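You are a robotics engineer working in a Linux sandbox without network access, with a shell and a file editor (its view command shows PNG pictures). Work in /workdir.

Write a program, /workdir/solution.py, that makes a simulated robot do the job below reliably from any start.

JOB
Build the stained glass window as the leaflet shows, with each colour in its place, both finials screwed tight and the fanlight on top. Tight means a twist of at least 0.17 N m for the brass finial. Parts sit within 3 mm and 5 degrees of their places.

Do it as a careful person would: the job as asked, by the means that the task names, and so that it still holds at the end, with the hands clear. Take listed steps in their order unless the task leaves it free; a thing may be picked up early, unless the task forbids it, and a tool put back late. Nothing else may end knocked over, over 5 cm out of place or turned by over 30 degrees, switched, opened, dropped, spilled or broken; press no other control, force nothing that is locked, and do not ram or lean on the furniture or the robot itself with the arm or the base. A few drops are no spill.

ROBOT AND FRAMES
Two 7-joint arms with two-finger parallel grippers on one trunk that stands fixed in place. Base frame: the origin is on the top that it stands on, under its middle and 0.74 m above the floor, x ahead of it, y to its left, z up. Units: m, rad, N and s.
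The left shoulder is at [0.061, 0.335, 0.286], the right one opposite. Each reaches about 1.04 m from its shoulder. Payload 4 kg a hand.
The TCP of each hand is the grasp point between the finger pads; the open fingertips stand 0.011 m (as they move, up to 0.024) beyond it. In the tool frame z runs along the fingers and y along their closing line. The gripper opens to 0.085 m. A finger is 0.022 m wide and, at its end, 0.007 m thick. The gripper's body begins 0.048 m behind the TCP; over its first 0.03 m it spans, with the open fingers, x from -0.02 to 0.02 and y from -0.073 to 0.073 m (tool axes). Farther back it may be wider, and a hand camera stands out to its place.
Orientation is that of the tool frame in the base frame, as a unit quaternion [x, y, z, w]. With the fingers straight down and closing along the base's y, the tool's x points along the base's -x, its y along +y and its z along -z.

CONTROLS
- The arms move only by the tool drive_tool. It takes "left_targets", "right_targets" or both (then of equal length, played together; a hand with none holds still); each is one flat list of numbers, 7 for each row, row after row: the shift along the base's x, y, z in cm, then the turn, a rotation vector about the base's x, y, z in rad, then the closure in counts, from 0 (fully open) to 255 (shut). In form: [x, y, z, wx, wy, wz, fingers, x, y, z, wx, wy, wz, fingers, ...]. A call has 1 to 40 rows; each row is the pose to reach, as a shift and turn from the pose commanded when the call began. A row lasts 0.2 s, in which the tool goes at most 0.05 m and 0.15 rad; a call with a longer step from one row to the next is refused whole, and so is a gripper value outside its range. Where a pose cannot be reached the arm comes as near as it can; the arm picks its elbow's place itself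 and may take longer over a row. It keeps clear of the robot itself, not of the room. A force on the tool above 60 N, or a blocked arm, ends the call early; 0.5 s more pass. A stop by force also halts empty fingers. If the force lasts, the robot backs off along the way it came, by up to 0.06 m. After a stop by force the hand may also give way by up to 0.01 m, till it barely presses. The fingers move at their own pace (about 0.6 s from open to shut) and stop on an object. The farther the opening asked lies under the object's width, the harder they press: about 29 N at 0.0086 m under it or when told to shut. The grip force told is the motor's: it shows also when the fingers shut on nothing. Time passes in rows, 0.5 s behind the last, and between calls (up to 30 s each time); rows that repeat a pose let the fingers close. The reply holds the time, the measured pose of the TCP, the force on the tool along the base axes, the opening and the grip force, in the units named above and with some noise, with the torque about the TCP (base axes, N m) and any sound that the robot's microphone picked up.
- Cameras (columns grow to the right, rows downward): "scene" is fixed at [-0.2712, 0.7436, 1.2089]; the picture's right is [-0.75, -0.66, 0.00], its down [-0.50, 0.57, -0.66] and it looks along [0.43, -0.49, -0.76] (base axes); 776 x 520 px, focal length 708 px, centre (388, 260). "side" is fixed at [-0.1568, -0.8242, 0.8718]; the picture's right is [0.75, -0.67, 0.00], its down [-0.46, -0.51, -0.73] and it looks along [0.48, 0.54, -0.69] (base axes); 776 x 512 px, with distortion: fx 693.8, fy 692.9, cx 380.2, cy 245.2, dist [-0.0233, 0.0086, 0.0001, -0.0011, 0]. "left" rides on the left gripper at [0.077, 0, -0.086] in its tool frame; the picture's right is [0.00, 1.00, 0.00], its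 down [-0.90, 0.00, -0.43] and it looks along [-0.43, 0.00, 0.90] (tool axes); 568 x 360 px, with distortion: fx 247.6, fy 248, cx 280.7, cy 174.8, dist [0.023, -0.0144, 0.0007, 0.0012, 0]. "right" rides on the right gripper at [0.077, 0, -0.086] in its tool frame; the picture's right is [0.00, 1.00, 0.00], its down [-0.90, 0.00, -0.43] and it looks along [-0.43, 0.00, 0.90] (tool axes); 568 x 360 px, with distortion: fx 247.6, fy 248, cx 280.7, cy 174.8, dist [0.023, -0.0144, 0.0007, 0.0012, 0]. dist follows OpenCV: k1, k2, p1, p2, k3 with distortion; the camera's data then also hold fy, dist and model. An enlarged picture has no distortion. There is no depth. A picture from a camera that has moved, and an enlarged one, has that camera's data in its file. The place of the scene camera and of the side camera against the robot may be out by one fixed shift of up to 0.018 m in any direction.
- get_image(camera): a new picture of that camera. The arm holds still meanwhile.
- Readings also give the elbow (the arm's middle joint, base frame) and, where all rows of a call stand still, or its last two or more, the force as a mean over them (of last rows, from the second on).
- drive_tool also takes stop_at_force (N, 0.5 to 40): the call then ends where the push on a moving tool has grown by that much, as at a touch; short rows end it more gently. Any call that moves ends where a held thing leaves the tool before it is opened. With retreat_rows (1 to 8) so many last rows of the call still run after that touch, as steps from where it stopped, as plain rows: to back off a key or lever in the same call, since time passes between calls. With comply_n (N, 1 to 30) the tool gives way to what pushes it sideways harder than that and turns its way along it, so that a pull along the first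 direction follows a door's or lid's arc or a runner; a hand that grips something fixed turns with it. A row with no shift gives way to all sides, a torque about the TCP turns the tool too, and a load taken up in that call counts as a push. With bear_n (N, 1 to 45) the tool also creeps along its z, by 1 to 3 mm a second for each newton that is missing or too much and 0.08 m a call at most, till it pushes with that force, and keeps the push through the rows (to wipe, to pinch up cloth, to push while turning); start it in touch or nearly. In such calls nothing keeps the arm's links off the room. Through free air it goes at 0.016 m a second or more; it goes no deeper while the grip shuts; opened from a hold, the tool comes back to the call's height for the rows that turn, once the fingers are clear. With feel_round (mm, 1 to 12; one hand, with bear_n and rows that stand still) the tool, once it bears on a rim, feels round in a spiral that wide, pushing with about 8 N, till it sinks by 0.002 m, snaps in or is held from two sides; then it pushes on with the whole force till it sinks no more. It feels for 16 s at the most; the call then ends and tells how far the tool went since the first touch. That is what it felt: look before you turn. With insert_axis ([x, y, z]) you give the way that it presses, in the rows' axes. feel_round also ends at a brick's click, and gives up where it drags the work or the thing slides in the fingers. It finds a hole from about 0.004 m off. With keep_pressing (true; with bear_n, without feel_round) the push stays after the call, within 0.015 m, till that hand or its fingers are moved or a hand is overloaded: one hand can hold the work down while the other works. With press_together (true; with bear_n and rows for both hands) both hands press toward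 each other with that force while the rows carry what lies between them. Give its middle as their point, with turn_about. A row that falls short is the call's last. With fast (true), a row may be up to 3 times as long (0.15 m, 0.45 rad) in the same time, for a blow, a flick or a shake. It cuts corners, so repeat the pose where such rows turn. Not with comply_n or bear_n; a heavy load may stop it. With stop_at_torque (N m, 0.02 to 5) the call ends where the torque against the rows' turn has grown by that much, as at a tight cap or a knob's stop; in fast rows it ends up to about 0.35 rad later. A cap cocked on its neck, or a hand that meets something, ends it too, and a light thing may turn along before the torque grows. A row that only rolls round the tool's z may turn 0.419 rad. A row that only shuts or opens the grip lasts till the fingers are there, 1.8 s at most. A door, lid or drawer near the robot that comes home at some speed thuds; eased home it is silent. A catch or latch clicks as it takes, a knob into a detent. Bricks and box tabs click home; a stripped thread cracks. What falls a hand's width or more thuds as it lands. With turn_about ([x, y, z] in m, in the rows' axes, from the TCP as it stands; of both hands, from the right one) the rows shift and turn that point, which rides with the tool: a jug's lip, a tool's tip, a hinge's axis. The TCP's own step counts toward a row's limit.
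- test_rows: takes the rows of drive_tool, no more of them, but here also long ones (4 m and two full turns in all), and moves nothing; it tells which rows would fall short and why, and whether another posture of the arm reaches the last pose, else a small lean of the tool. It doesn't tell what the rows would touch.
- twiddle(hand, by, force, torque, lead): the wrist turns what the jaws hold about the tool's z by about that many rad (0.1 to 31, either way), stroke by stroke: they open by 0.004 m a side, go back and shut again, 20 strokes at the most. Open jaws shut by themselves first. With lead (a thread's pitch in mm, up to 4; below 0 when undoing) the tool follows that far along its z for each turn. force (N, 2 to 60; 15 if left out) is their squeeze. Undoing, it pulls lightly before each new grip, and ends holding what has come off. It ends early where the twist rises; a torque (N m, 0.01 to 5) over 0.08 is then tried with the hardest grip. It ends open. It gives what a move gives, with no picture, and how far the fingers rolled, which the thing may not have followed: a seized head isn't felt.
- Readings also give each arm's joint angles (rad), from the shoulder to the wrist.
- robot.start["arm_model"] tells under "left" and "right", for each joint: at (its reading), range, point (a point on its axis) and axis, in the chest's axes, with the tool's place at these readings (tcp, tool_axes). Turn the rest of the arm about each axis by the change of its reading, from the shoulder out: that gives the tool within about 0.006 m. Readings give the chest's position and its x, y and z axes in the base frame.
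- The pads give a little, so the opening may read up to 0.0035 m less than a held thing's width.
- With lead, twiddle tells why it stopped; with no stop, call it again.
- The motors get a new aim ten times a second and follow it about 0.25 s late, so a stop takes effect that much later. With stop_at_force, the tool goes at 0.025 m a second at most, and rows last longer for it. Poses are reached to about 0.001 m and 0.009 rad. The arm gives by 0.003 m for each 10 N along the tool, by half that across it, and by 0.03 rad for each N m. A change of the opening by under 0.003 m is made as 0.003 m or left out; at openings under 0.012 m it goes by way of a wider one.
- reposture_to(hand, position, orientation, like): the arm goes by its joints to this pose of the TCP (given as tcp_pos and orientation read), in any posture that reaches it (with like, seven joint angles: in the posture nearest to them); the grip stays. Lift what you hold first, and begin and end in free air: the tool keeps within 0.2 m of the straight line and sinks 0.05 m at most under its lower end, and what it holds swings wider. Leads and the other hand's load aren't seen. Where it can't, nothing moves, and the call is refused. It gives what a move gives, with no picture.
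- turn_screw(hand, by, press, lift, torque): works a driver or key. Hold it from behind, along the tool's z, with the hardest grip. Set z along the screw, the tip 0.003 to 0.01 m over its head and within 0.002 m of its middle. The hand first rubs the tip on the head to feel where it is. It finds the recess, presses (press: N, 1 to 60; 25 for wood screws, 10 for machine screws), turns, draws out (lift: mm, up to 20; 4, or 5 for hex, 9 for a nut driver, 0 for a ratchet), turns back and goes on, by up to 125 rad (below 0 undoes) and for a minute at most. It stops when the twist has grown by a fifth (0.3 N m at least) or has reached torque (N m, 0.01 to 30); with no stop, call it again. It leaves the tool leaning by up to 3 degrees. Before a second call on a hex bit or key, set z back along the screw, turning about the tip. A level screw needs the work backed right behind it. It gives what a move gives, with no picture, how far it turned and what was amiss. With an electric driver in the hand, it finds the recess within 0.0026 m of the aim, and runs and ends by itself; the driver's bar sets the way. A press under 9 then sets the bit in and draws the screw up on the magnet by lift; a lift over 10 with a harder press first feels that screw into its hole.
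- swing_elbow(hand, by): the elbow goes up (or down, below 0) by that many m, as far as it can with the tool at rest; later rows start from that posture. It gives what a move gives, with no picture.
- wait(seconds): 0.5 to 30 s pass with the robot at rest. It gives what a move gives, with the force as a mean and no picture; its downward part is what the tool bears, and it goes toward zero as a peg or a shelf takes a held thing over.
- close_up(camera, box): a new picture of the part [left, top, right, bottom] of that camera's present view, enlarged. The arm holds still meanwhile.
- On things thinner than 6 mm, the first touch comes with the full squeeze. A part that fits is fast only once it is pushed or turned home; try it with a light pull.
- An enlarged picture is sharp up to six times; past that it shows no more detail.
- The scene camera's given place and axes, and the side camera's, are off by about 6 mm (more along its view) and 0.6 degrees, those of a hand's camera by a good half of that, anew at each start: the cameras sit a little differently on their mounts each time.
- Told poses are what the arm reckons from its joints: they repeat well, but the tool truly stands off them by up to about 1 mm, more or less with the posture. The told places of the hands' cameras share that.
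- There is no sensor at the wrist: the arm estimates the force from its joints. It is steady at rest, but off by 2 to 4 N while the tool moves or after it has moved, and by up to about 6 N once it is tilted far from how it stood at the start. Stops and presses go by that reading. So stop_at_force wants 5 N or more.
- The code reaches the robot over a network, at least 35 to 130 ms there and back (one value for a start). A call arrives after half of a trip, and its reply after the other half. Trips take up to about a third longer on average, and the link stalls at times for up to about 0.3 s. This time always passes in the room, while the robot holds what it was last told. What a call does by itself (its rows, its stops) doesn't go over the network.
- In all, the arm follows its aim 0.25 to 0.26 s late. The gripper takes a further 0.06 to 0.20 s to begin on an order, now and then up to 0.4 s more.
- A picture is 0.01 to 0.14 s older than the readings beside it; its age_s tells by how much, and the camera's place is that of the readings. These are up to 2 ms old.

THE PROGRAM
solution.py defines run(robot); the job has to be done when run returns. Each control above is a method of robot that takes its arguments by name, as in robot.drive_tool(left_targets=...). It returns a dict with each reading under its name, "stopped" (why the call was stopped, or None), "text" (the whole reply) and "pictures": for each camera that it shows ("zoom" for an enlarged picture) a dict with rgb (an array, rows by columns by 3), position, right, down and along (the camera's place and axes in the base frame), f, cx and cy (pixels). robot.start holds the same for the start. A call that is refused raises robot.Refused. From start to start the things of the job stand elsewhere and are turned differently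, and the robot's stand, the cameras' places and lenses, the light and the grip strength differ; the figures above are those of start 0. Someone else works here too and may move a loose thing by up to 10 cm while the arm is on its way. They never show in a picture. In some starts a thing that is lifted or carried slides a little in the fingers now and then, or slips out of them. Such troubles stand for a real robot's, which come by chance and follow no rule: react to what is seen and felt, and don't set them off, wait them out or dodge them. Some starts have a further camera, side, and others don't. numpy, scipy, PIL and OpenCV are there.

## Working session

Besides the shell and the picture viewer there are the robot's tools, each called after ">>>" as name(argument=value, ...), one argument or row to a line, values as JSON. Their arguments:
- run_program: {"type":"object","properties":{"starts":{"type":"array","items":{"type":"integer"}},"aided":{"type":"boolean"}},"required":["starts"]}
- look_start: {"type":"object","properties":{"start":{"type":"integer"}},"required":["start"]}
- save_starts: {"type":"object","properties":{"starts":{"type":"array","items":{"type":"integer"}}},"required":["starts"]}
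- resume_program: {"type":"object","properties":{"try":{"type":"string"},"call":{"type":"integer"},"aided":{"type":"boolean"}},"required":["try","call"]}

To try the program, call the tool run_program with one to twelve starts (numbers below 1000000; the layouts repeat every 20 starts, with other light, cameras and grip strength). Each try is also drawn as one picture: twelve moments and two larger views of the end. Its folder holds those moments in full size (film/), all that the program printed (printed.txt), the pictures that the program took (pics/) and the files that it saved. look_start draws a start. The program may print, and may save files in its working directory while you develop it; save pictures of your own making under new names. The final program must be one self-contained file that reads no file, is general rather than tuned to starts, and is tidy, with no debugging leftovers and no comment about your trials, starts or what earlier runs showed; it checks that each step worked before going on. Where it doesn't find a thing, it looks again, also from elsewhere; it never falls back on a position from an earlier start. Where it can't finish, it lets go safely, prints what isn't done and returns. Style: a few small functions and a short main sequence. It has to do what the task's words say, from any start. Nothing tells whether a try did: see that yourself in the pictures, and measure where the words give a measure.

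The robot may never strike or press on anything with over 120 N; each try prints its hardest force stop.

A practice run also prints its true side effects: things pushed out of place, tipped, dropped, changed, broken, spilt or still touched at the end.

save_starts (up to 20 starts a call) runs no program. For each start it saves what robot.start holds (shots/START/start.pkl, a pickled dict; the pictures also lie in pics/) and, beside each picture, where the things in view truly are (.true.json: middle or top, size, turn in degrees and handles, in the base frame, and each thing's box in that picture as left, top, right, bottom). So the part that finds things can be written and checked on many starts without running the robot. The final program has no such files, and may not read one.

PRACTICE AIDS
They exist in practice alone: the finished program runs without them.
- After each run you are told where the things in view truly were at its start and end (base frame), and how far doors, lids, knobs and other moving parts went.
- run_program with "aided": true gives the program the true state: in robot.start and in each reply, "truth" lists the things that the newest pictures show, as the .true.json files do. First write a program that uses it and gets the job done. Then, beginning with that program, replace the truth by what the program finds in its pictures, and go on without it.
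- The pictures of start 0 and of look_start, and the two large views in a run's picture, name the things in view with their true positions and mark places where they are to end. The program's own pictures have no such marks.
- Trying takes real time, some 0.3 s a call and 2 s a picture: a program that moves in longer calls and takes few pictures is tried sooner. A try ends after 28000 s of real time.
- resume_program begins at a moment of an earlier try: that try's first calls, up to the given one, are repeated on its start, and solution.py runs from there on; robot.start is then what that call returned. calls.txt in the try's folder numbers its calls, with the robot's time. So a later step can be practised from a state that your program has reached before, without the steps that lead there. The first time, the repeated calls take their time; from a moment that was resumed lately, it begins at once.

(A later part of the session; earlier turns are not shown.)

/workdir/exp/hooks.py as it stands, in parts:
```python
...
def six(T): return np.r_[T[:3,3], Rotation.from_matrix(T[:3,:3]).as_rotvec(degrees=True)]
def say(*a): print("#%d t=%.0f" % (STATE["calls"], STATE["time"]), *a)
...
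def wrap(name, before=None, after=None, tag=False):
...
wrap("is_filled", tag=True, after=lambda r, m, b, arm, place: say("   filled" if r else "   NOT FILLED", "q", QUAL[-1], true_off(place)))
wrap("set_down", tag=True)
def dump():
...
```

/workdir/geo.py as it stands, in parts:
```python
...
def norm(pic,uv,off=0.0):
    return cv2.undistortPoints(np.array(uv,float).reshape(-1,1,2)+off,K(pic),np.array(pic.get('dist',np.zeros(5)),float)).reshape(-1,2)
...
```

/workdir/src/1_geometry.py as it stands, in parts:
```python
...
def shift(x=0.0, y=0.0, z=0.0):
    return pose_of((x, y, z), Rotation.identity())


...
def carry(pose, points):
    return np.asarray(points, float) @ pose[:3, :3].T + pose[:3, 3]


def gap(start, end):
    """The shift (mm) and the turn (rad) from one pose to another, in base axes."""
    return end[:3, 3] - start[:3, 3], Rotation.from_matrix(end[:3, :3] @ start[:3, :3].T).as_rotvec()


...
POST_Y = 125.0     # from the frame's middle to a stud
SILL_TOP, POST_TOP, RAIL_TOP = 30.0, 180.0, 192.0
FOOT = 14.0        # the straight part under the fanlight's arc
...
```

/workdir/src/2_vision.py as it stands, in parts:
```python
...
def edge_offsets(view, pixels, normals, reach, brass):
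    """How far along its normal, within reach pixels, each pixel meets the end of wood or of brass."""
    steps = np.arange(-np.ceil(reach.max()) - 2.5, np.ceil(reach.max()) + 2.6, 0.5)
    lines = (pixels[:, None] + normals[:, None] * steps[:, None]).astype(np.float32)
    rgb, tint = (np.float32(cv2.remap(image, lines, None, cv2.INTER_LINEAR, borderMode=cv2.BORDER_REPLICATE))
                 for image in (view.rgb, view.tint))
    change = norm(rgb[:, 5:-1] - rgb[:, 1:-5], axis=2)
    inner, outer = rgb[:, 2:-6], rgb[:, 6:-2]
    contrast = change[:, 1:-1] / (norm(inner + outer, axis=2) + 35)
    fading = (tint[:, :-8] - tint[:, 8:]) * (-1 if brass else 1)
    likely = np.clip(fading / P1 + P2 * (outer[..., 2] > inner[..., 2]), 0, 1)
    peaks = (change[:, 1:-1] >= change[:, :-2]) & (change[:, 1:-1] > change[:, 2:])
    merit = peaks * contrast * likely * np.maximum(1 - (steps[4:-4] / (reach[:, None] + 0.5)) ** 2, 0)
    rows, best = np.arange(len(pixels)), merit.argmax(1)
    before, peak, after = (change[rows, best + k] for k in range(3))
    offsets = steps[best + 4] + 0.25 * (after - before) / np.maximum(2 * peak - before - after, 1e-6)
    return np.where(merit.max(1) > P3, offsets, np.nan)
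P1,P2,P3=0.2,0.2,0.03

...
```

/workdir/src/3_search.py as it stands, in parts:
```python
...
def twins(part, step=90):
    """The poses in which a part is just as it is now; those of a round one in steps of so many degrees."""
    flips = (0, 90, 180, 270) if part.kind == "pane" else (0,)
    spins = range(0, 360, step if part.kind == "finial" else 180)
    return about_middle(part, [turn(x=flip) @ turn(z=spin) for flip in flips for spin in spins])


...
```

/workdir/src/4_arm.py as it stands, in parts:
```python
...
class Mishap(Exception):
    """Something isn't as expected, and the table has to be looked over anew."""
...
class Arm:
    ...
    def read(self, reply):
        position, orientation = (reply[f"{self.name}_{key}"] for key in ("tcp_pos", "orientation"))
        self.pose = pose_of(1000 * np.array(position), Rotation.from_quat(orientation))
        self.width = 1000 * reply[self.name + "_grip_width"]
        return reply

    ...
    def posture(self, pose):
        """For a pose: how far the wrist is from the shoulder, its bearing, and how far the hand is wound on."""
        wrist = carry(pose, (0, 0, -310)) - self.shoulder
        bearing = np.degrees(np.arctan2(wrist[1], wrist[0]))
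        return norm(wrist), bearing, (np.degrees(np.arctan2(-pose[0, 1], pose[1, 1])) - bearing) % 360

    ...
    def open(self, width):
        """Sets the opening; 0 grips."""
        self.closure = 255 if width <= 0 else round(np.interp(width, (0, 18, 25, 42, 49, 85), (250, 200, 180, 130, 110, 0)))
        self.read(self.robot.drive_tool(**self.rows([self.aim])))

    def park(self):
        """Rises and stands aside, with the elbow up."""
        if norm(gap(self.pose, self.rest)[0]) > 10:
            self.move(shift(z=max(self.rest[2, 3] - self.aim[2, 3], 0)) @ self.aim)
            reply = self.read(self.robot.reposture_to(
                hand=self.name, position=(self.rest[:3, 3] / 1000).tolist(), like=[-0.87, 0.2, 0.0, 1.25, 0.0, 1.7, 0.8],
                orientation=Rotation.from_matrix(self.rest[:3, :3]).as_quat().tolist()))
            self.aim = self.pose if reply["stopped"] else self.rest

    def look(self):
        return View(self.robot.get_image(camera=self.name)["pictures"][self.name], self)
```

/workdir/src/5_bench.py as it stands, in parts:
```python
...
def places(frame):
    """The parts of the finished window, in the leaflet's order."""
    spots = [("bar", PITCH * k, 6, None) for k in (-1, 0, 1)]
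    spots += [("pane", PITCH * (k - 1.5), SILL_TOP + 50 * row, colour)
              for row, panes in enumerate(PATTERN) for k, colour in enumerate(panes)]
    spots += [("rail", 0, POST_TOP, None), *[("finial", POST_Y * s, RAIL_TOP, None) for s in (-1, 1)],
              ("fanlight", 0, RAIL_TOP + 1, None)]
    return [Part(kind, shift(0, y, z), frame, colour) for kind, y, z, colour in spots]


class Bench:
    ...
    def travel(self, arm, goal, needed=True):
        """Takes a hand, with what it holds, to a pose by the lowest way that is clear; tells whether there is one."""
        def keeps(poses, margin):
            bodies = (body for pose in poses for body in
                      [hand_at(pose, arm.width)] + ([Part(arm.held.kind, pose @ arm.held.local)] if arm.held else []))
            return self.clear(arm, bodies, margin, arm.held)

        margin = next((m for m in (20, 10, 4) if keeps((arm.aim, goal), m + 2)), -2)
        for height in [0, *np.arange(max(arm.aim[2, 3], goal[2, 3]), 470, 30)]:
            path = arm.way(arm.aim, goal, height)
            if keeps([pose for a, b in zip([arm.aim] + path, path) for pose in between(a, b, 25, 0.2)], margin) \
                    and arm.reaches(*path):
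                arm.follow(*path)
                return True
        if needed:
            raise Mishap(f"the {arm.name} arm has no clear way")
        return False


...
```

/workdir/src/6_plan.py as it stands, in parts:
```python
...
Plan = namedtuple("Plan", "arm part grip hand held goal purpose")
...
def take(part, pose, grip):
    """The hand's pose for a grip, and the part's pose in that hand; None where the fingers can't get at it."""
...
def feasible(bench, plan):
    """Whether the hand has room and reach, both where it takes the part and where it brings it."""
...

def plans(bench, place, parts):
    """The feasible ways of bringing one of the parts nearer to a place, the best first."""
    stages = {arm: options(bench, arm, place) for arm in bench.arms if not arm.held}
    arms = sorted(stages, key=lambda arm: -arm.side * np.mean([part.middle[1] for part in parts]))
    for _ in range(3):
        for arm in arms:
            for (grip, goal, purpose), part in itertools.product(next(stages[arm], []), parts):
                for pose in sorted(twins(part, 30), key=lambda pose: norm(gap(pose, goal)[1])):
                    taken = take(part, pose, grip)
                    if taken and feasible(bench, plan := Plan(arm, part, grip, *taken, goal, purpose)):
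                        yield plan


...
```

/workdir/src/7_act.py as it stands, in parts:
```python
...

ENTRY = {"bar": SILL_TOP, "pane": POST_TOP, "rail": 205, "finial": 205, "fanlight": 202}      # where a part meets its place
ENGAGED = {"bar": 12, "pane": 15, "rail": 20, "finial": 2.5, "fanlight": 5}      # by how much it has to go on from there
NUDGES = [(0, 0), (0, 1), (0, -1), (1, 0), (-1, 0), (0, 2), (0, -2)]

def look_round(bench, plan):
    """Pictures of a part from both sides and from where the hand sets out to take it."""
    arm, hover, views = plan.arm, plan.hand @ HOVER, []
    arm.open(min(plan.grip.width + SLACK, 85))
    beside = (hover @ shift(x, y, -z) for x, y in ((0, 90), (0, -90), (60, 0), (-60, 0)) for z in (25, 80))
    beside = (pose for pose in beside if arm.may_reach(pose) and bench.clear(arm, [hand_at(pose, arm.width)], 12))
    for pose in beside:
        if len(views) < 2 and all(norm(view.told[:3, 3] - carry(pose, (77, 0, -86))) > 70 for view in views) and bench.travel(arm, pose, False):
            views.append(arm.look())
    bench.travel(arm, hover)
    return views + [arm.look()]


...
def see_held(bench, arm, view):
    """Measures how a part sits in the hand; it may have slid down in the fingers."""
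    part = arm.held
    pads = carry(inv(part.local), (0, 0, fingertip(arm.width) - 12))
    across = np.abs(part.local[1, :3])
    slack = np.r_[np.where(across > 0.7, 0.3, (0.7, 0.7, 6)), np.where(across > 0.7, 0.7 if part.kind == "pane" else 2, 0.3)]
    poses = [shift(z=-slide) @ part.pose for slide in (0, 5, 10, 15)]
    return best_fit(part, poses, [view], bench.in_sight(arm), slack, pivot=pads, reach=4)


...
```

View /workdir/tmp/a.png

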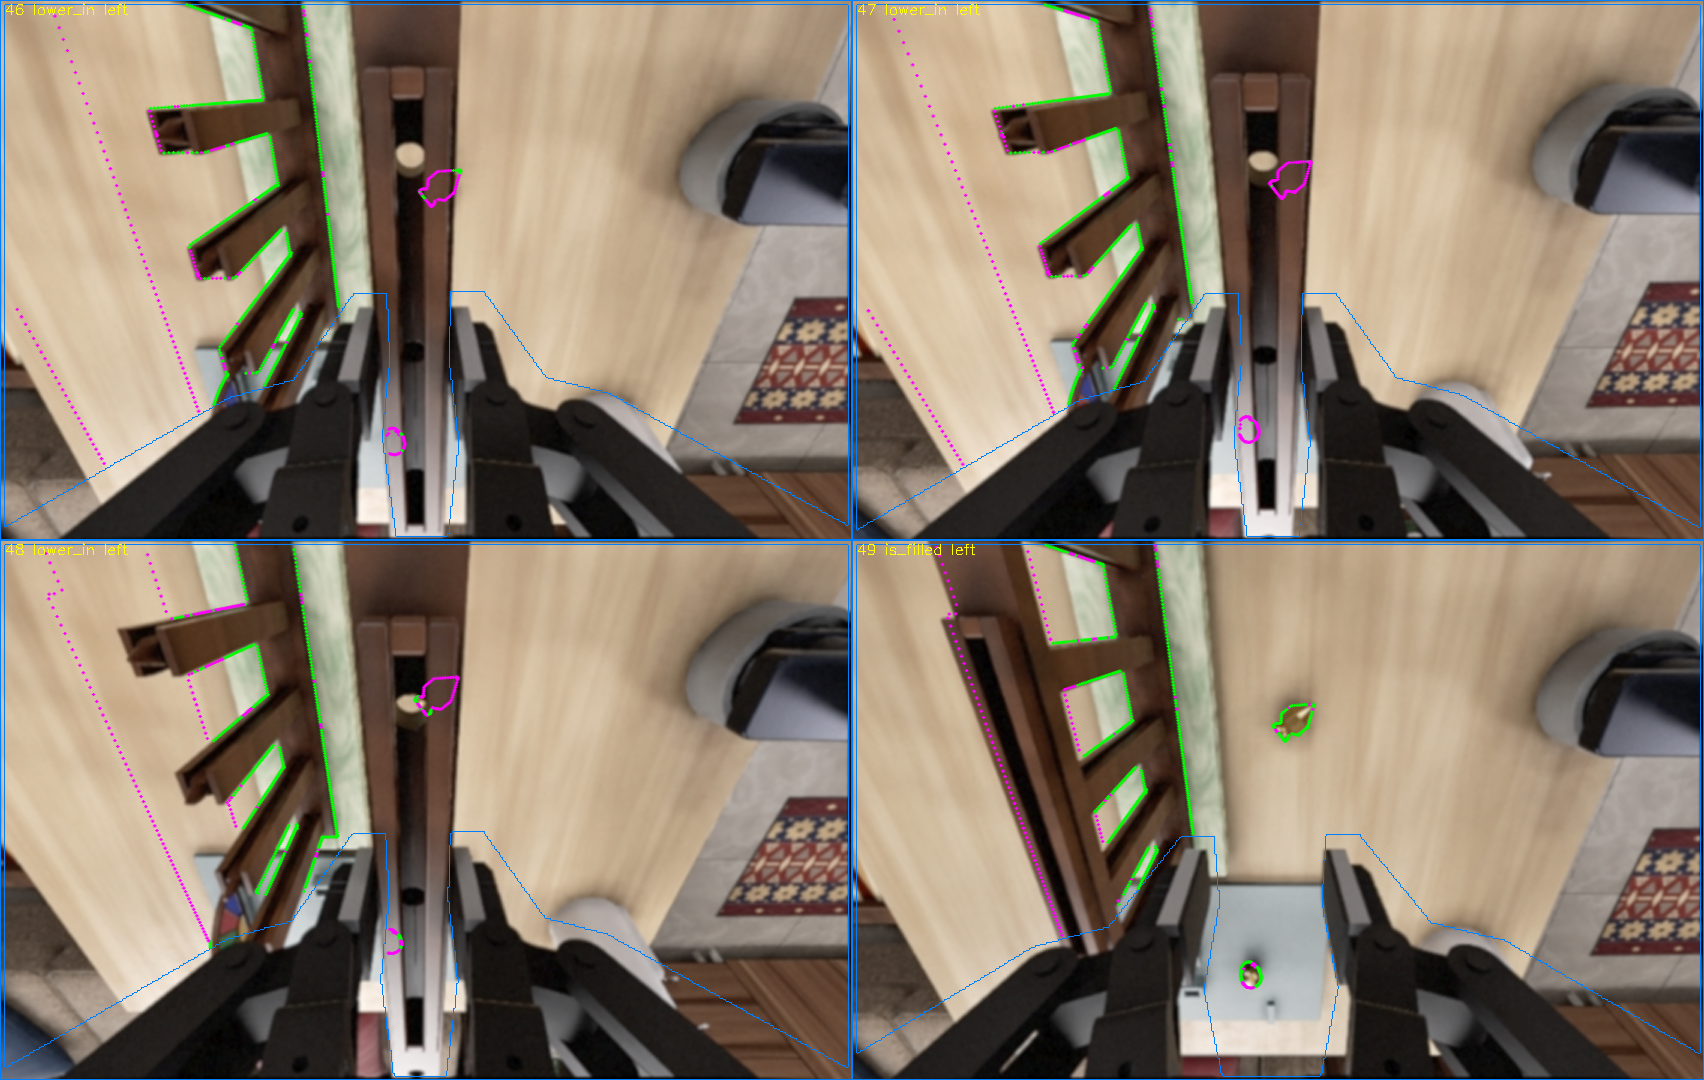

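```bash
cd /workdir && cp -r src old/src_v2 && python3 - <<'EOF'
import re
def sub(f, a, b):
    s=open(f).read(); assert s.count(a)==1, (f,a,s.count(a)); open(f,'w').write(s.replace(a,b))
sub('src/1_geometry.py','SILL_TOP, POST_TOP, RAIL_TOP = 30.0, 180.0, 192.0','SILL_TOP, POST_TOP, RAIL_SEAT, RAIL_TOP = 30.0, 180.0, 182.0, 194.3')
sub('src/5_bench.py','''[("rail", 0, POST_TOP, None), *[("finial", POST_Y * s, RAIL_TOP, None) for s in (-1, 1)],
              ("fanlight", 0, RAIL_TOP + 1, None)]''','''[("rail", 0, RAIL_SEAT, None), *[("finial", POST_Y * s, RAIL_TOP, None) for s in (-1, 1)],
              ("fanlight", 0, RAIL_TOP, None)]''')
sub('src/2_vision.py','fading / P1 + P2 * (outer','fading / 0.2 + 0.2 * (outer')
sub('src/2_vision.py','merit.max(1) > P3, offsets, np.nan)\nP1,P2,P3=0.2,0.2,0.03','merit.max(1) > 0.03, offsets, np.nan)')
sub('src/5_bench.py','''                return True
        if needed:
            raise Mishap(f"the {arm.name} arm has no clear way")
        return False
''','''                return True
        if needed and not (arm.park() and self.travel(arm, goal, False)):
            raise Mishap(f"the {arm.name} arm has no clear way")
        return needed
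''')
sub('src/4_arm.py','''        """Rises and stands aside, with the elbow up."""
        if norm(gap(self.pose, self.rest)[0]) > 10:
''','''        """Rises and stands aside, with the elbow up; tells whether it got there."""
        if norm(gap(self.pose, self.rest)[0]) > 10:
''')
sub('src/4_arm.py','''            self.aim = self.pose if reply["stopped"] else self.rest
''','''            self.aim = self.pose if reply["stopped"] else self.rest
        return norm(gap(self.pose, self.rest)[0]) <= 10
''')
sub('src/6_plan.py','''def plans(bench, place, parts):''','''def effort(plan):
    """A measure of how far a plan turns the hand, and how near it takes the wrist to its stops."""
    last = plan.goal @ inv(plan.held)
    return np.degrees(norm(gap(plan.hand, last)[1])) + sum(4 * max(abs(plan.arm.posture(pose)[2] - 175) - 100, 0) for pose in (plan.hand, last))


def plans(bench, place, parts):''')
sub('src/6_plan.py','''            for (grip, goal, purpose), part in itertools.product(next(stages[arm], []), parts):
                for pose in sorted(twins(part, 30), key=lambda pose: norm(gap(pose, goal)[1])):
                    taken = take(part, pose, grip)
                    if taken and feasible(bench, plan := Plan(arm, part, grip, *taken, goal, purpose)):
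                        yield plan
''','''            for (grip, goal, purpose), part in itertools.product(next(stages[arm], []), parts):
                taken = filter(None, (take(part, pose, grip) for pose in twins(part, 30)))
                found = sorted((Plan(arm, part, grip, hand, held, goal, purpose) for hand, held in taken), key=effort)
                yield from (plan for plan in found if feasible(bench, plan))
''')
sub('src/7_act.py','''ENTRY = {"bar": SILL_TOP, "pane": POST_TOP, "rail": 205, "finial": 205, "fanlight": 202}      # where a part meets its place
ENGAGED = {"bar": 12, "pane": 15, "rail": 20, "finial": 2.5, "fanlight": 5}''','''ENTRY = {"bar": SILL_TOP, "pane": POST_TOP, "rail": 206, "finial": 206, "fanlight": 204}      # where a part meets its place
ENGAGED = {"bar": 12, "pane": 15, "rail": 20, "finial": 2.5, "fanlight": 5}''')
sub('src/7_act.py','''    beside = (hover @ shift(x, y, -z) for x, y in ((0, 90), (0, -90), (60, 0), (-60, 0)) for z in (25, 80))
''','''    out = max(carry(inv(hover) @ plan.part.pose, plan.part.shape.corners)[:, 0].max() - 55, 0)      # to see a long part's end
    beside = (hover @ shift(x, y, -z) for x, y in ((out, 90), (0, -90), (out, -90), (60 + out, 0), (-60, 0)) for z in (25, 80))
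''')
sub('src/7_act.py','''    across = np.abs(part.local[1, :3])
    slack = np.r_[np.where(across > 0.7, 0.3, (0.7, 0.7, 6)), np.where(across > 0.7, 0.7 if part.kind == "pane" else 2, 0.3)]
''','''    across = np.abs(part.local[1, :3]) > 0.7
    slack = np.r_[np.where(across, 0.3, (0.7, 0.7, 6)), np.where(across, PIVOTING[part.kind], 0.02 if part.kind == "rail" else 0.3)]
''')
sub('src/7_act.py','''NUDGES =''','''PIVOTING = {"bar": 2, "pane": 0.7, "rail": 0.02, "finial": 2, "fanlight": 0.3}      # how freely its turn between the pads is fitted
NUDGES =''')
sub('exp/hooks.py','''wrap("set_down", tag=True)''','''wrap("set_down", tag=True, before=lambda b, arm, goal: say("set down", arm.held, six(goal)))
wrap("screw_on", after=lambda r, m, *a: say("   screwed", r))''')
EOF
./mk top; echo done
```

```text
done
```

>>> run_program(
  starts=[1,2,4,5,8,11],
)

```text
start 1: the program ran to its end; ended at 330 s after 244 calls; force stops 0; side effects: or rail is still touched; picture: runs/018_start1/film.png
truly, at the start (base frame, m): orosi window frame middle [0.38, -0.03, 0.103], turned -90.0 degrees; grooved bar middle [0.39, 0.32, 0.102], turned -90.0 degrees; grooved bar middle [0.39, 0.26, 0.102], turned -90.0 degrees; grooved bar middle [0.39, 0.2, 0.102], turned -90.0 degrees; red pane middle [0.405, -0.47, 0.033], turned -90.0 degrees; blue pane middle [0.405, -0.55, 0.033], turned -90.0 degrees; blue pane middle [0.48, -0.55, 0.033], turned -90.0 degrees; red pane middle [0.48, -0.39, 0.033], turned -90.0 degrees; yellow pane middle [0.33, -0.39, 0.033], turned -90.0 degrees; green pane middle [0.255, -0.47, 0.033], turned -90.0 degrees; green pane middle [0.33, -0.47, 0.033], turned -90.0 degrees; yellow pane middle [0.48, -0.47, 0.033],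 turned -90.0 degrees; blue pane middle [0.405, -0.39, 0.033], turned -90.0 degrees; red pane middle [0.255, -0.39, 0.033], turned -90.0 degrees; red pane middle [0.33, -0.55, 0.033], turned -90.0 degrees; blue pane middle [0.255, -0.55, 0.033], turned -90.0 degrees
truly, at the end (base frame, m): orosi window frame middle [0.38, -0.03, 0.103], turned -90.0 degrees; grooved bar middle [0.38, -0.03, 0.1], turned -90.0 degrees; grooved bar middle [0.38, 0.031, 0.1], turned -90.0 degrees; grooved bar middle [0.38, -0.091, 0.1], turned -90.0 degrees; red pane middle [0.405, -0.47, 0.033], turned -90.0 degrees; blue pane middle [0.405, -0.55, 0.033], turned -90.0 degrees; blue pane middle [0.48, -0.55, 0.033], turned -90.0 degrees; red pane middle [0.48, -0.39, 0.033], turned -90.0 degrees; yellow pane middle [0.33, -0.39, 0.033], turned -90.0 degrees; green pane middle [0.255, -0.47, 0.033], turned -90.0 degrees; green pane middle [0.33, -0.47, 0.033], turned -90.0 degrees; yellow pane middle [0.48, -0.47, 0.033], turned -90.0 degrees; blue pane middle [0.405, -0.39, 0.033], turned -90.0 degrees; red pane middle [0.255, -0.39, 0.033], turned -90.0 degrees; red pane middle [0.33, -0.55, 0.033], turned -90.0 degrees; blue pane middle [0.255, -0.55, 0.033], turned -90.0 degrees

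start 2: the program ran to its end; ended at 1136 s after 654 calls; force stops 0; side effects: none; picture: runs/018_start2/film.png
truly, at the start (base frame, m): orosi window frame middle [0.393, 0.028, 0.103], turned -93.0 degrees; grooved bar middle [0.39, 0.37, 0.102], turned -90.0 degrees; grooved bar middle [0.39, 0.31, 0.102], turned -90.0 degrees; grooved bar middle [0.39, 0.25, 0.102], turned -90.0 degrees; red pane middle [0.405, -0.42, 0.033], turned -90.0 degrees; blue pane middle [0.405, -0.5, 0.033], turned -90.0 degrees; blue pane middle [0.48, -0.5, 0.033], turned -90.0 degrees; red pane middle [0.48, -0.34, 0.033], turned -90.0 degrees; yellow pane middle [0.33, -0.34, 0.033], turned -90.0 degrees; green pane middle [0.255, -0.42, 0.033], turned -90.0 degrees; green pane middle [0.33, -0.42, 0.033], turned -90.0 degrees; yellow pane middle [0.48, -0.42, 0.033], turned -90.0 degrees; blue pane middle [0.405, -0.34, 0.033], turned -90.0 degrees; red pane middle [0.255, -0.34, 0.033], turned -90.0 degrees; red pane middle [0.33, -0.5, 0.033], turned -90.0 degrees; blue pane middle [0.255, -0.5, 0.033], turned -90.0 degrees
truly, at the end (base frame, m): orosi window frame middle [0.392, 0.029, 0.103], turned -93.0 degrees; grooved bar middle [0.392, 0.029, 0.099], turned -93.0 degrees; grooved bar middle [0.395, 0.09, 0.099], turned -93.0 degrees; grooved bar middle [0.389, -0.032, 0.099], turned -93.0 degrees; red pane middle [0.405, -0.42, 0.033], turned -90.0 degrees; blue pane middle [0.405, -0.5, 0.033], turned -90.0 degrees; blue pane middle [0.48, -0.5, 0.033], turned -90.0 degrees; red pane middle [0.48, -0.34, 0.033], turned -90.0 degrees; yellow pane middle [0.33, -0.34, 0.033], turned -90.0 degrees; green pane middle [0.255, -0.42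, 0.033], turned -90.0 degrees; green pane middle [0.33, -0.42, 0.033], turned -90.0 degrees; yellow pane middle [0.48, -0.42, 0.033], turned -90.0 degrees; blue pane middle [0.405, -0.34, 0.033], turned -90.0 degrees; red pane middle [0.255, -0.34, 0.033], turned -90.0 degrees; red pane middle [0.33, -0.5, 0.033], turned -90.0 degrees; blue pane middle [0.255, -0.5, 0.033], turned -90.0 degrees

start 4: the program ran to its end; ended at 881 s after 788 calls; force stops 0; side effects: or rail is still touched; picture: runs/018_start4/film.png
truly, at the start (base frame, m): orosi window frame middle [0.391, 0.025, 0.103], turned -89.0 degrees; grooved bar middle [0.39, 0.37, 0.102], turned -90.0 degrees; grooved bar middle [0.39, 0.31, 0.102], turned -90.0 degrees; grooved bar middle [0.39, 0.25, 0.102], turned -90.0 degrees; red pane middle [0.405, -0.42, 0.033], turned -90.0 degrees; blue pane middle [0.405, -0.5, 0.033], turned -90.0 degrees; blue pane middle [0.48, -0.5, 0.033], turned -90.0 degrees; red pane middle [0.48, -0.34, 0.033], turned -90.0 degrees; yellow pane middle [0.33, -0.34, 0.033], turned -90.0 degrees; green pane middle [0.255, -0.42, 0.033], turned -90.0 degrees; green pane middle [0.33, -0.42, 0.033], turned -90.0 degrees; yellow pane middle [0.48, -0.42, 0.033], turned -90.0 degrees; blue pane middle [0.405, -0.34, 0.033], turned -90.0 degrees; red pane middle [0.255, -0.34, 0.033], turned -90.0 degrees; red pane middle [0.33, -0.5, 0.033], turned -90.0 degrees; blue pane middle [0.254, -0.5, 0.033], turned -90.0 degrees
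truly, at the end (base frame, m): orosi window frame middle [0.391, 0.023, 0.103], turned -89.0 degrees; grooved bar middle [0.391, 0.023, 0.1], turned -89.0 degrees; grooved bar middle [0.389, 0.084, 0.1], turned -89.0 degrees; grooved bar middle [0.392, -0.038, 0.1], turned -89.0 degrees; red pane middle [0.405, -0.42, 0.033], turned -90.0 degrees; blue pane middle [0.405, -0.5, 0.033], turned -90.0 degrees; blue pane middle [0.48, -0.5, 0.033], turned -90.0 degrees; red pane middle [0.48, -0.34, 0.033], turned -90.0 degrees; yellow pane middle [0.33, -0.34, 0.033], turned -90.0 degrees; green pane middle [0.255, -0.42, 0.033], turned -90.0 degrees; green pane middle [0.33, -0.42, 0.033], turned -90.0 degrees; yellow pane middle [0.48, -0.42, 0.033], turned -90.0 degrees; blue pane middle [0.405, -0.34, 0.033], turned -90.0 degrees; red pane middle [0.255, -0.34, 0.033], turned -90.0 degrees; red pane middle [0.33, -0.5, 0.033], turned -90.0 degrees; blue pane middle [0.254, -0.5, 0.033], turned -90.0 degrees

start 5: the program ran to its end; ended at 786 s after 522 calls; force stops 0; side effects: none; picture: runs/018_start5/film.png
truly, at the start (base frame, m): orosi window frame middle [0.38, 0.02, 0.103], turned -90.0 degrees; grooved bar middle [0.39, 0.37, 0.102], turned -90.0 degrees; grooved bar middle [0.39, 0.31, 0.102], turned -90.0 degrees; grooved bar middle [0.39, 0.25, 0.102], turned -90.0 degrees; red pane middle [0.405, -0.42, 0.033], turned -90.0 degrees; blue pane middle [0.405, -0.5, 0.033], turned -90.0 degrees; blue pane middle [0.48, -0.5, 0.033], turned -90.0 degrees; red pane middle [0.48, -0.34, 0.033], turned -90.0 degrees; yellow pane middle [0.33, -0.34, 0.033], turned -90.0 degrees; green pane middle [0.255, -0.42, 0.033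], turned -90.0 degrees; green pane middle [0.33, -0.42, 0.033], turned -90.0 degrees; yellow pane middle [0.48, -0.42, 0.033], turned -90.0 degrees; blue pane middle [0.405, -0.34, 0.033], turned -90.0 degrees; red pane middle [0.255, -0.34, 0.033], turned -90.0 degrees; red pane middle [0.33, -0.5, 0.033], turned -90.0 degrees; blue pane middle [0.254, -0.5, 0.033], turned -90.0 degrees
truly, at the end (base frame, m): orosi window frame middle [0.38, 0.02, 0.103], turned -90.0 degrees; grooved bar middle [0.38, 0.081, 0.1], turned -90.0 degrees; grooved bar middle [0.38, 0.02, 0.099], turned -90.0 degrees; grooved bar middle [0.38, -0.041, 0.099], turned -90.0 degrees; red pane middle [0.405, -0.42, 0.033], turned -90.0 degrees; blue pane middle [0.405, -0.5, 0.033], turned -90.0 degrees; blue pane middle [0.48, -0.5, 0.033], turned -90.0 degrees; red pane middle [0.48, -0.34, 0.033], turned -90.0 degrees; yellow pane middle [0.33, -0.34, 0.033], turned -90.0 degrees; green pane middle [0.255, -0.42, 0.033], turned -90.0 degrees; green pane middle [0.33, -0.42, 0.033], turned -90.0 degrees; yellow pane middle [0.48, -0.42, 0.033], turned -90.0 degrees; blue pane middle [0.405, -0.34, 0.033], turned -90.0 degrees; red pane middle [0.255, -0.34, 0.033], turned -90.0 degrees; red pane middle [0.33, -0.5, 0.033], turned -90.0 degrees; blue pane middle [0.254, -0.5, 0.033], turned -90.0 degrees

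start 8: the program ran to its end; ended at 863 s after 435 calls; force stops 0; side effects: none; picture: runs/018_start8/film.png
truly, at the start (base frame, m): orosi window frame middle [0.391, 0.026, 0.103], turned -91.0 degrees; grooved bar middle [0.39, 0.37, 0.102], turned -90.0 degrees; grooved bar middle [0.39, 0.31, 0.102], turned -90.0 degrees; grooved bar middle [0.39, 0.25, 0.102], turned -90.0 degrees; red pane middle [0.405, -0.42, 0.033], turned -90.0 degrees; blue pane middle [0.405, -0.5, 0.033], turned -90.0 degrees; blue pane middle [0.48, -0.5, 0.033], turned -90.0 degrees; red pane middle [0.48, -0.34, 0.033], turned -90.0 degrees; yellow pane middle [0.33, -0.34, 0.033], turned -90.0 degrees; green pane middle [0.255, -0.42, 0.033], turned -90.0 degrees; green pane middle [0.33, -0.42, 0.033], turned -90.0 degrees; yellow pane middle [0.48, -0.42, 0.033], turned -90.0 degrees; blue pane middle [0.405, -0.34, 0.033], turned -90.0 degrees; red pane middle [0.255, -0.34, 0.033], turned -90.0 degrees; red pane middle [0.33, -0.5, 0.033], turned -90.0 degrees; blue pane middle [0.254, -0.5, 0.033], turned -90.0 degrees
truly, at the end (base frame, m): orosi window frame middle [0.391, 0.026, 0.103], turned -91.0 degrees; grooved bar middle [0.392, 0.087, 0.099], turned -91.0 degrees; grooved bar middle [0.391, 0.026, 0.099], turned -91.0 degrees; grooved bar middle [0.39, -0.035, 0.099], turned -91.0 degrees; red pane middle [0.405, -0.42, 0.033], turned -90.0 degrees; blue pane middle [0.405, -0.5, 0.033], turned -90.0 degrees; blue pane middle [0.48, -0.5, 0.033], turned -90.0 degrees; red pane middle [0.48, -0.34, 0.033], turned -90.0 degrees; yellow pane middle [0.33, -0.34, 0.033], turned -90.0 degrees; green pane middle [0.255, -0.42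, 0.033], turned -90.0 degrees; green pane middle [0.33, -0.42, 0.033], turned -90.0 degrees; yellow pane middle [0.48, -0.42, 0.033], turned -90.0 degrees; blue pane middle [0.405, -0.34, 0.033], turned -90.0 degrees; red pane middle [0.255, -0.34, 0.033], turned -90.0 degrees; red pane middle [0.33, -0.5, 0.033], turned -90.0 degrees; blue pane middle [0.254, -0.5, 0.033], turned -90.0 degrees

start 11: the program ran to its end; ended at 1283 s after 740 calls; force stops 0; side effects: or finial0 is still touched; picture: runs/018_start11/film.png
truly, at the start (base frame, m): orosi window frame middle [0.387, 0.02, 0.103], turned -89.0 degrees; grooved bar middle [0.39, 0.37, 0.102], turned -90.0 degrees; grooved bar middle [0.39, 0.31, 0.102], turned -90.0 degrees; grooved bar middle [0.39, 0.25, 0.102], turned -90.0 degrees; red pane middle [0.405, -0.42, 0.033], turned -90.0 degrees; blue pane middle [0.405, -0.5, 0.033], turned -90.0 degrees; blue pane middle [0.48, -0.5, 0.033], turned -90.0 degrees; red pane middle [0.48, -0.34, 0.033], turned -90.0 degrees; yellow pane middle [0.33, -0.34, 0.033], turned -90.0 degrees; green pane middle [0.255, -0.42, 0.033], turned -90.0 degrees; green pane middle [0.33, -0.42, 0.033], turned -90.0 degrees; yellow pane middle [0.48, -0.42, 0.033], turned -90.0 degrees; blue pane middle [0.405, -0.34, 0.033], turned -90.0 degrees; red pane middle [0.255, -0.34, 0.033], turned -90.0 degrees; red pane middle [0.33, -0.5, 0.033], turned -90.0 degrees; blue pane middle [0.254, -0.5, 0.033], turned -90.0 degrees
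truly, at the end (base frame, m): orosi window frame middle [0.387, 0.02, 0.103], turned -89.0 degrees; grooved bar middle [0.387, 0.02, 0.099], turned -89.0 degrees; grooved bar middle [0.387, 0.081, 0.099], turned -89.0 degrees; grooved bar middle [0.388, -0.041, 0.099], turned -89.0 degrees; red pane middle [0.405, -0.42, 0.033], turned -90.0 degrees; blue pane middle [0.405, -0.5, 0.033], turned -90.0 degrees; blue pane middle [0.48, -0.5, 0.033], turned -90.0 degrees; red pane middle [0.48, -0.34, 0.033], turned -90.0 degrees; yellow pane middle [0.33, -0.342, 0.033], turned -90.0 degrees; green pane middle [0.254, -0.42, 0.033], turned -90.0 degrees; green pane middle [0.33, -0.42, 0.033], turned -90.0 degrees; yellow pane middle [0.48, -0.42, 0.033], turned -90.0 degrees; blue pane middle [0.405, -0.34, 0.033], turned -90.0 degrees; red pane middle [0.254, -0.34, 0.033], turned -90.0 degrees; red pane middle [0.33, -0.5, 0.033], turned -90.0 degrees; blue pane middle [0.254, -0.5, 0.033], turned -90.0 degrees
```

```bash
cd /workdir; for s in 1 2 5; do W=200 ./pr 018_start$s | awk '/place rail/{f=1} f||/^---/' | grep -v "drive_tool stopped in row" | head -60; done
```

```text
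--- /workdir/runs/018_start1
#189 t=264 ==== place rail [  0. 182.]
#201 t=278 inspected rail q 0.89 moved [-7.2  0.2  9.3] turned 5 5 up [0.07 1.   0.03]  pics 43 45
#212 t=286 inspected rail q 0.9 moved [ 2.  -0.1  0.9] turned 0 1 up [0.07 1.   0.03]  pics 43 48
#213 t=286 pick left rail [458. 436.  23.] hand over approach [-0.04  0.   -1.  ] cam [-1.    0.07  0.04] goal [530. -19. 189.]
#219 t=294 picked w=23.9
#223 t=302 ==== place rail [  0. 182.]
#234 t=312 inspected rail q 0.28 moved [-1.8 -2.2 -1.5] turned 80 80 up [0.03 0.57 0.82]  pics 49 51
the rail is not where it was
#238 t=319 set down rail [509.8   24.64  10.76 -25.46  28.43  86.43]
the left arm has no clear way
#242 t=328 set down rail [509.81  32.74   6.82   9.69  -6.7   89.77]
the left arm has no clear way
#244 t=330 set down rail [509.81  32.74   6.82   9.69  -6.7   89.77]
the left arm has no clear way
ENOUGH
real 549
peak MB 262 cpu 81
--- /workdir/runs/018_start11
#79 t=112 calibrated left 0.84 [-0.29 -1.94 -1.45 -0.11  0.06  0.18] [386.55  19.63  -0.04   0.01  -0.04   0.59]
#92 t=141 calibrated right 0.85 [1.29 0.33 1.05 0.07 0.2  0.07] [386.39  20.61  -0.     0.02  -0.03   0.54]
#92 t=141 survey: frame [386.39  20.61   0.54] leaflet [ 522.21 -414.51    0.1 ] 19 loose of 19 pic 27
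#92 t=141      rail [380. 429.  29.] up [-0.   -0.19  0.98] 0.81 
#92 t=141      fanlight [495. 311.  51.] up [0.01 0.   1.  ] 0.91 
#92 t=141      finial [242.  66.  13.] up [-0.51 -0.85 -0.13] 0.74 
#92 t=141      finial [200. 342.  12.] up [-0.96  0.13 -0.23] 0.67 
#92 t=141 ==== place bar [-60.5   6. ]
#103 t=181 inspected bar q 0.9 moved [ 0.6 -0.3  1.7] turned 0 4 up [-0.   -0.01  1.  ]  pics 28 30
#104 t=181 pick left bar [391. 250. 103.] build approach [ 0.    0.01 -1.  ] cam [-0.01 -1.   -0.01] goal [387. -40.   6.]
#110 t=190 picked w=17.9
#115 t=196    frame q 0.8 moved [ 0.93 -0.94 -0.02  0.11] pic 31
#115 t=196    held q 0.8 moved [ -0.05  -1.9  -17.28  -0.92   0.08   0.01] 
#118 t=201    in [-0.26 -0.93  0.45]
#123 t=205    frame q 0.84 moved [-0.    0.05 -0.01  0.1 ] pic 32
#123 t=205    filled q 0.86 
#123 t=205 ==== place bar [0. 6.]
#134 t=215 inspected bar q 0.91 moved [ 1.3  0.3 -0.2] turned 0 1 up [ 0.   -0.01  1.  ]  pics 33 35
#135 t=215 pick left bar [390. 370. 102.] build approach [-0.    0.01 -1.  ] cam [ 0.02 -1.   -0.01] goal [387.  20.   6.]
#141 t=223 picked w=17.9
#146 t=231    frame q 0.82 moved [ 0.48  1.43 -0.02 -0.14] pic 36
#146 t=231    held q 0.78 moved [ 0.75 -2.87 -1.44 -1.25 -0.18  0.06] 
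#167 t=255    in [ 0.11 -4.45 -0.83]
#172 t=258    frame q 0.78 moved [-0.33 -0.43 -0.04  0.01] pic 37
#172 t=258    filled q 0.76 
#172 t=258 ==== place bar [60.5  6. ]
#183 t=266 inspected bar q 0.94 moved [ 1.  -0.5  2.2] turned 0 3 up [ 0.   -0.01  1.  ]  pics 38 40
#184 t=266 pick left bar [391. 310. 103.] build approach [-0.    0.01 -1.  ] cam [ 0.02 -1.   -0.01] goal [387.  81.   6.]
#190 t=274 picked w=17.9
#193 t=276    frame q 0.92 moved [ 0.33  0.01 -0.04 -0.08] pic 41
#193 t=276    held q 0.79 moved [ 0.66  0.11 -7.84 -0.15 -0.14  0.02] 
#196 t=280    in [-0.38  0.35 -4.14]
#201 t=284    frame q 0.9 moved [-0.06 -0.01 -0.04 -0.07] pic 42
#201 t=284    filled q 0.88 
#201 t=284 ==== place rail [  0. 182.]
#213 t=294 inspected rail q 0.94 moved [ 0.7  1.  -0.6] turned 10 170 up [ 0.   -0.02  1.  ]  pics 43 45
#214 t=294 pick left rail [381. 430.  28.] build approach [-0.  0. -1.] cam [ 1. -0. -0.] goal [388.  21. 182.]
#220 t=302 picked w=24.0
#224 t=308    frame q 0.79 moved [-0.16  1.04 -0.02  0.07] pic 46
#224 t=308    held q 0.92 moved [ 0.06 -0.    0.13 -0.   -0.   -0.  ] 
#233 t=320    in [ 0.37 -2.11  0.7 ]
--- /workdir/runs/018_start2
#189 t=268 ==== place rail [  0. 182.]
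#203 t=280 inspected rail q 0.84 moved [-0.4  3.9 -0.9] turned 7 7 up [-0.13  0.01  0.99]  pics 43 45
#204 t=280 pick left rail [446. 405.  19.] build approach [-0.   -0.01 -1.  ] cam [-0.06 -1.    0.01] goal [393.  30. 182.]
#210 t=288 picked w=23.9
#214 t=294    frame q 0.8 moved [ 0.71  0.49 -0.01  0.04] pic 46
#214 t=294    held q 0.95 moved [-0.17 -0.02  1.52 -0.    0.   -0.  ] 
#232 t=317    in [-0.72  2.27 -0.59]
#237 t=321    frame q 0.86 moved [ 0.02  0.15 -0.01  0.09] pic 47
#237 t=321    filled q 0.76 
#237 t=321 ==== place finial [-125.   194.3]
#248 t=328 inspected finial q 1.07 moved [ 0.5  0.2 -0.5] turned 2 178 up [ 0.56  0.83 -0.02]  pics 48 50
#249 t=328 pick left finial [286.  36.  12.] set down approach [-0.01 -0.02 -1.  ] cam [-0.55 -0.83  0.02] goal [526.  85.  12.]
#257 t=339 picked w=24.9
#257 t=339 set down finial [526.34  84.66  12.01 -90.     0.     0.  ]
#264 t=349 ==== place finial [-125.   194.3]
#277 t=361 inspected finial q 0.97 moved [-2.2  0.4  1.2] turned 5 1 up [0.02 1.   0.09]  pics 51 53
#278 t=361 pick left finial [524. 104.  13.] set down approach [ 0.03 -0.76 -0.65] cam [ 0.02 -0.65  0.76] goal [526.  85.   0.]
#286 t=372 picked w=24.9
#286 t=372 set down finial [526.34  84.66   0.01   0.     0.     0.  ]
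#291 t=380 ==== place finial [-125.   194.3]
#302 t=386 inspected finial q 1.04 moved [-1.4 -0.1 -3.1] turned 1 5 up [ 0.01 -0.01  1.  ]  pics 54 56
#303 t=386 pick left finial [524.  84.  18.] build approach [-0.    0.01 -1.  ] cam [ 0.09 -1.   -0.01] goal [388. -94. 194.]
#309 t=394 picked w=23.9
#313 t=399    frame q 0.91 moved [-0.11 -0.89 -0.02  0.04] pic 57
#313 t=399    held q 0.82 moved [-0.11  0.38  0.78  0.76 -0.01  0.  ] 
#328 t=417    in [-1.24 -0.33  5.98]
#329 t=476     twiddle  ['time: 476.5', '[0.3866, -0.0956, 0.2266]']
#330 t=548     twiddle  ['time: 547.5', '[0.3867, -0.096, 0.2252]']
#331 t=595     twiddle the twist at the wrist rose to the torque asked for ['time: 594.8', '[0.3867, -0.0963, 0.2242]']
#331 t=595    screwed True
#336 t=599    frame q 0.96 moved [ 0.06 -0.17 -0.01 -0.02] pic 58
#336 t=599    filled q 0.79 
#336 t=599 ==== place finial [125.  194.3]
no finial is found within reach
#400 t=673 survey: frame [392.96  28.83  -2.7 ] leaflet [ 527.89 -413.      1.21] 2 loose of 2 pic 76
#400 t=673      fanlight [496. 310.  54.] up [0. 0. 1.] 0.83 
#400 t=673      finial [250. 364.  21.] up [-0.87  0.48 -0.14] 0.8 
#400 t=673 ==== place finial [125.  194.3]
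#411 t=687 inspected finial q 1.02 moved [ 0.3 -0.   0.5] turned 5 2 up [-0.89  0.45 -0.06]  pics 77 79
#412 t=687 pick left finial [251. 364.  21.] set down approach [-0.24  0.13 -0.96] cam [ 0.84 -0.47 -0.27] goal [526.  83.  12.]
#420 t=698 picked w=24.3
#420 t=698 set down finial [525.64  82.65  12.21 -90.     0.     0.  ]
#427 t=709 ==== place finial [125.  194.3]
#440 t=719 inspected finial q 0.91 moved [ 0.   1.3 -2.3] turned 5 0 up [0.   1.   0.09]  pics 80 82
#441 t=719 pick left finial [525. 103.  11.] set down approach [ 0.04 -0.76 -0.65] cam [ 0.03 -0.65  0.76] goal [526.  83.   0.]
#447 t=727 picked w=24.3
#447 t=727 set down finial [525.64  82.65   0.21   0.     0.     0.  ]
#452 t=735 ==== place finial [125.  194.3]
#463 t=742 inspected finial q 1.01 moved [-0.4 -3.  -0.3] turned 0 0 up [-0.01 -0.    1.  ]  pics 83 85
#464 t=742 pick left finial [526.  79.  20.] build approach [ 0.  0. -1.] cam [-0. -1. -0.] goal [399. 154. 194.]
#470 t=750 picked w=23.9
#474 t=754    frame q 0.93 moved [-0.38  0.13 -0.03 -0.06] pic 86
#474 t=754    held q 0.83 moved [-0.28  0.72 -0.1   1.54 -0.02  0.01] 
#489 t=771    in [-0.24 -0.25  6.53]
#490 t=832     twiddle  ['time: 832.2', '[0.3986, 0.1542, 0.2278]']
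#491 t=902     twiddle  ['time: 902.3', '[0.3984, 0.154, 0.2266]']
#492 t=951     twiddle the twist at the wrist rose to the torque asked for ['time: 950.9', '[0.398, 0.1543, 0.226]']
#492 t=951    screwed True
#497 t=954    frame q 0.84 moved [-0.8   0.14 -0.02  0.04] pic 87
--- /workdir/runs/018_start5
#182 t=245 ==== place rail [  0. 182.]
#193 t=254 inspected rail q 0.93 moved [-2.7 -0.4 -2.8] turned 8 172 up [ 0.   -0.14  0.99]  pics 43 45
#194 t=254 pick left rail [377. 430.  26.] build approach [-0.  0. -1.] cam [ 1. -0. -0.] goal [379.  21. 182.]
#200 t=261 picked w=24.1
#204 t=266    frame q 0.87 moved [ 0.43  0.53 -0.02  0.07] pic 46
#204 t=266    held q 0.75 moved [ 0.57 -0.02  0.54 -0.   -0.    0.  ] 
#207 t=272    in [-0.47  0.61 -2.31]
#212 t=275    frame q 0.85 moved [-0.17  0.04 -0.03  0.02] pic 47
#212 t=275    filled q 0.77 
#212 t=275 ==== place finial [-125.   194.3]
#223 t=282 inspected finial q 1.03 moved [ 0.1 -0.1  1. ] turned 2 5 up [0.   0.01 1.  ]  pics 48 50
#224 t=282 pick left finial [290. 275.  28.] build approach [ 0.   -0.01 -1.  ] cam [ 0.   -1.    0.01] goal [ 379. -103.  194.]
#230 t=289 picked w=24.8
#234 t=294    frame q 0.89 moved [ 0.31 -0.39 -0.01  0.05] pic 51
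#234 t=294    held q 0.82 moved [ 0.23  0.66 -1.03  1.02 -0.02  0.  ] 
#237 t=299    in [-0.14 -0.41  5.26]
#238 t=360     twiddle  ['time: 360.4', '[0.3793, -0.1042, 0.2271]']
#239 t=432     twiddle  ['time: 431.8', '[0.3795, -0.1049, 0.2242]']
#240 t=482     twiddle the twist at the wrist rose to the torque asked for ['time: 481.5', '[0.3794, -0.1052, 0.223]']
#240 t=482    screwed True
#245 t=485    frame q 0.92 moved [ 0.44  0.2  -0.01 -0.09] pic 52
#245 t=485    filled q 0.79 
#245 t=485 ==== place finial [125.  194.3]
#257 t=499 inspected finial q 0.89 moved [ 0.2 -0.6 -0.3] turned 8 3 up [-0.26 -0.97  0.  ]  pics 53 55
#262 t=510     unreachable: right hand would fall short: row 6, 7, 8 (row 6: joint 6 at its end (1 is at the shoulder); short by 0.168 m a
#263 t=510     unreachable: right hand would fall short: row 6, 7, 8 (row 6: joint 6 at its end (1 is at the shoulder); short by 0.201 m a
#264 t=510     unreachable: right hand would fall short: row 6, 7, 8 (row 6: joint 6 at its end (1 is at the shoulder); short by 0.168 m a
#265 t=510     unreachable: right hand would fall short: row 6, 7, 8 (row 6: joint 6 at its end (1 is at the shoulder); short by 0.201 m a
the right arm has no clear way
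#327 t=569 survey: frame [379.34  20.38  -0.03] leaflet [ 533.97 -412.72    0.05] 2 loose of 2 pic 73
#327 t=569      fanlight [495. 310.  52.] up [0. 0. 1.] 0.87 
#327 t=569      finial [204. 377.  13.] up [-0.24 -0.97 -0.02] 0.65 
#327 t=569 ==== place finial [125.  194.3]
#335 t=583 inspected finial q 0.8 moved [1.3 1.1 0.8] turned 98 158 up [0.15 0.09 0.98]  pics 74 75
#336 t=583     unreachable: right hand would fall short: row 1, 2, 3, 4, 7, 8 (row 1: joint 4 at its end (1 is at the shoulder); short by 
#337 t=583     unreachable: right hand would fall short: row 1, 2, 3, 4, 7, 8, 9 (row 1: joint 4 at its end (1 is at the shoulder); short 
#338 t=583     unreachable: right hand would fall short: row 1, 2, 3, 4, 7, 8 (row 1: joint 4 at its end (1 is at the shoulder); short by 
#339 t=583     unreachable: right hand would fall short: row 1, 2, 3, 4, 7, 8 (row 1: joint 4 at its end (1 is at the shoulder); short by 
#340 t=585     drive_tool  ['right hand out of reach, approached as far as the arm can: row 3 (row 3: joint 4 at its end (1 is at the shoulder); short by 0.038 m and 0.0 rad)']
#353 t=603 inspected finial q 0.93 moved [-0.6 -1.6 -1.4] turned 98 159 up [-0.25 -0.97 -0.02]  pics 74 78
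#363 t=620 inspected finial q 0.95 moved [ 0.  -0.1 -0. ] turned 1 0 up [-0.25 -0.97 -0.04]  pics 74 80
#364 t=620 pick right finial [205. 376.  12.] set down approach [ 0.01  0.04 -1.  ] cam [0.23 0.97 0.04] goal [509. -40.  12.]
the fingers can't get round the finial
#372 t=632     drive_tool  ['right hand out of reach, approached as far as the arm can: row 5 (row 5: joint 4 at its end (1 is at the shoulder); short by 0.041 m and 0.0 rad)']
#432 t=700 survey: frame [379.6   20.26  -0.06] leaflet [ 533.97 -412.72    0.05] 2 loose of 2 pic 98
#432 t=700      fanlight [495. 310.  52.] up [ 0. -0.  1.] 0.87 
#432 t=700      finial [204. 377.  12.] up [-0.2  -0.97 -0.12] 0.65 
#432 t=700 ==== place finial [125.  194.3]
no finial is found within reach
#494 t=763 survey: frame [379.66  20.11  -0.02] leaflet [ 533.97 -412.72    0.05] 2 loose of 2 pic 116
#494 t=763      fanlight [495. 310.  52.] up [ 0.01 -0.    1.  ] 0.87 
#494 t=763      finial [204. 378.  15.] up [0.1  0.01 1.  ] 0.65 
#494 t=763 ==== place finial [125.  194.3]
#495 t=763     unreachable: right hand would fall short: row 6, 7, 10, 11 (row 6: joint 4 at its end (1 is at the shoulder); short by 0.05
#496 t=763     unreachable: right hand would fall short: row 6, 7, 10, 11, 12 (row 6: joint 4 at its end (1 is at the shoulder); short by 
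#497 t=763     unreachable: right hand would fall short: row 6, 7, 10, 11 (row 6: joint 4 at its end (1 is at the shoulder); short by 0.05
#498 t=763     unreachable: right hand would fall short: row 6, 7, 10, 11 (row 6: joint 4, 6 at its end (1 is at the shoulder); short by 0
#499 t=763     unreachable: right hand would fall short: row 6, 7, 10, 11 (row 6: joint 4 at its end (1 is at the shoulder); short by 0.05
#500 t=763     unreachable: right hand would fall short: row 6, 7, 10, 11 (row 6: joint 4 at its end (1 is at the shoulder); short by 0.05
```

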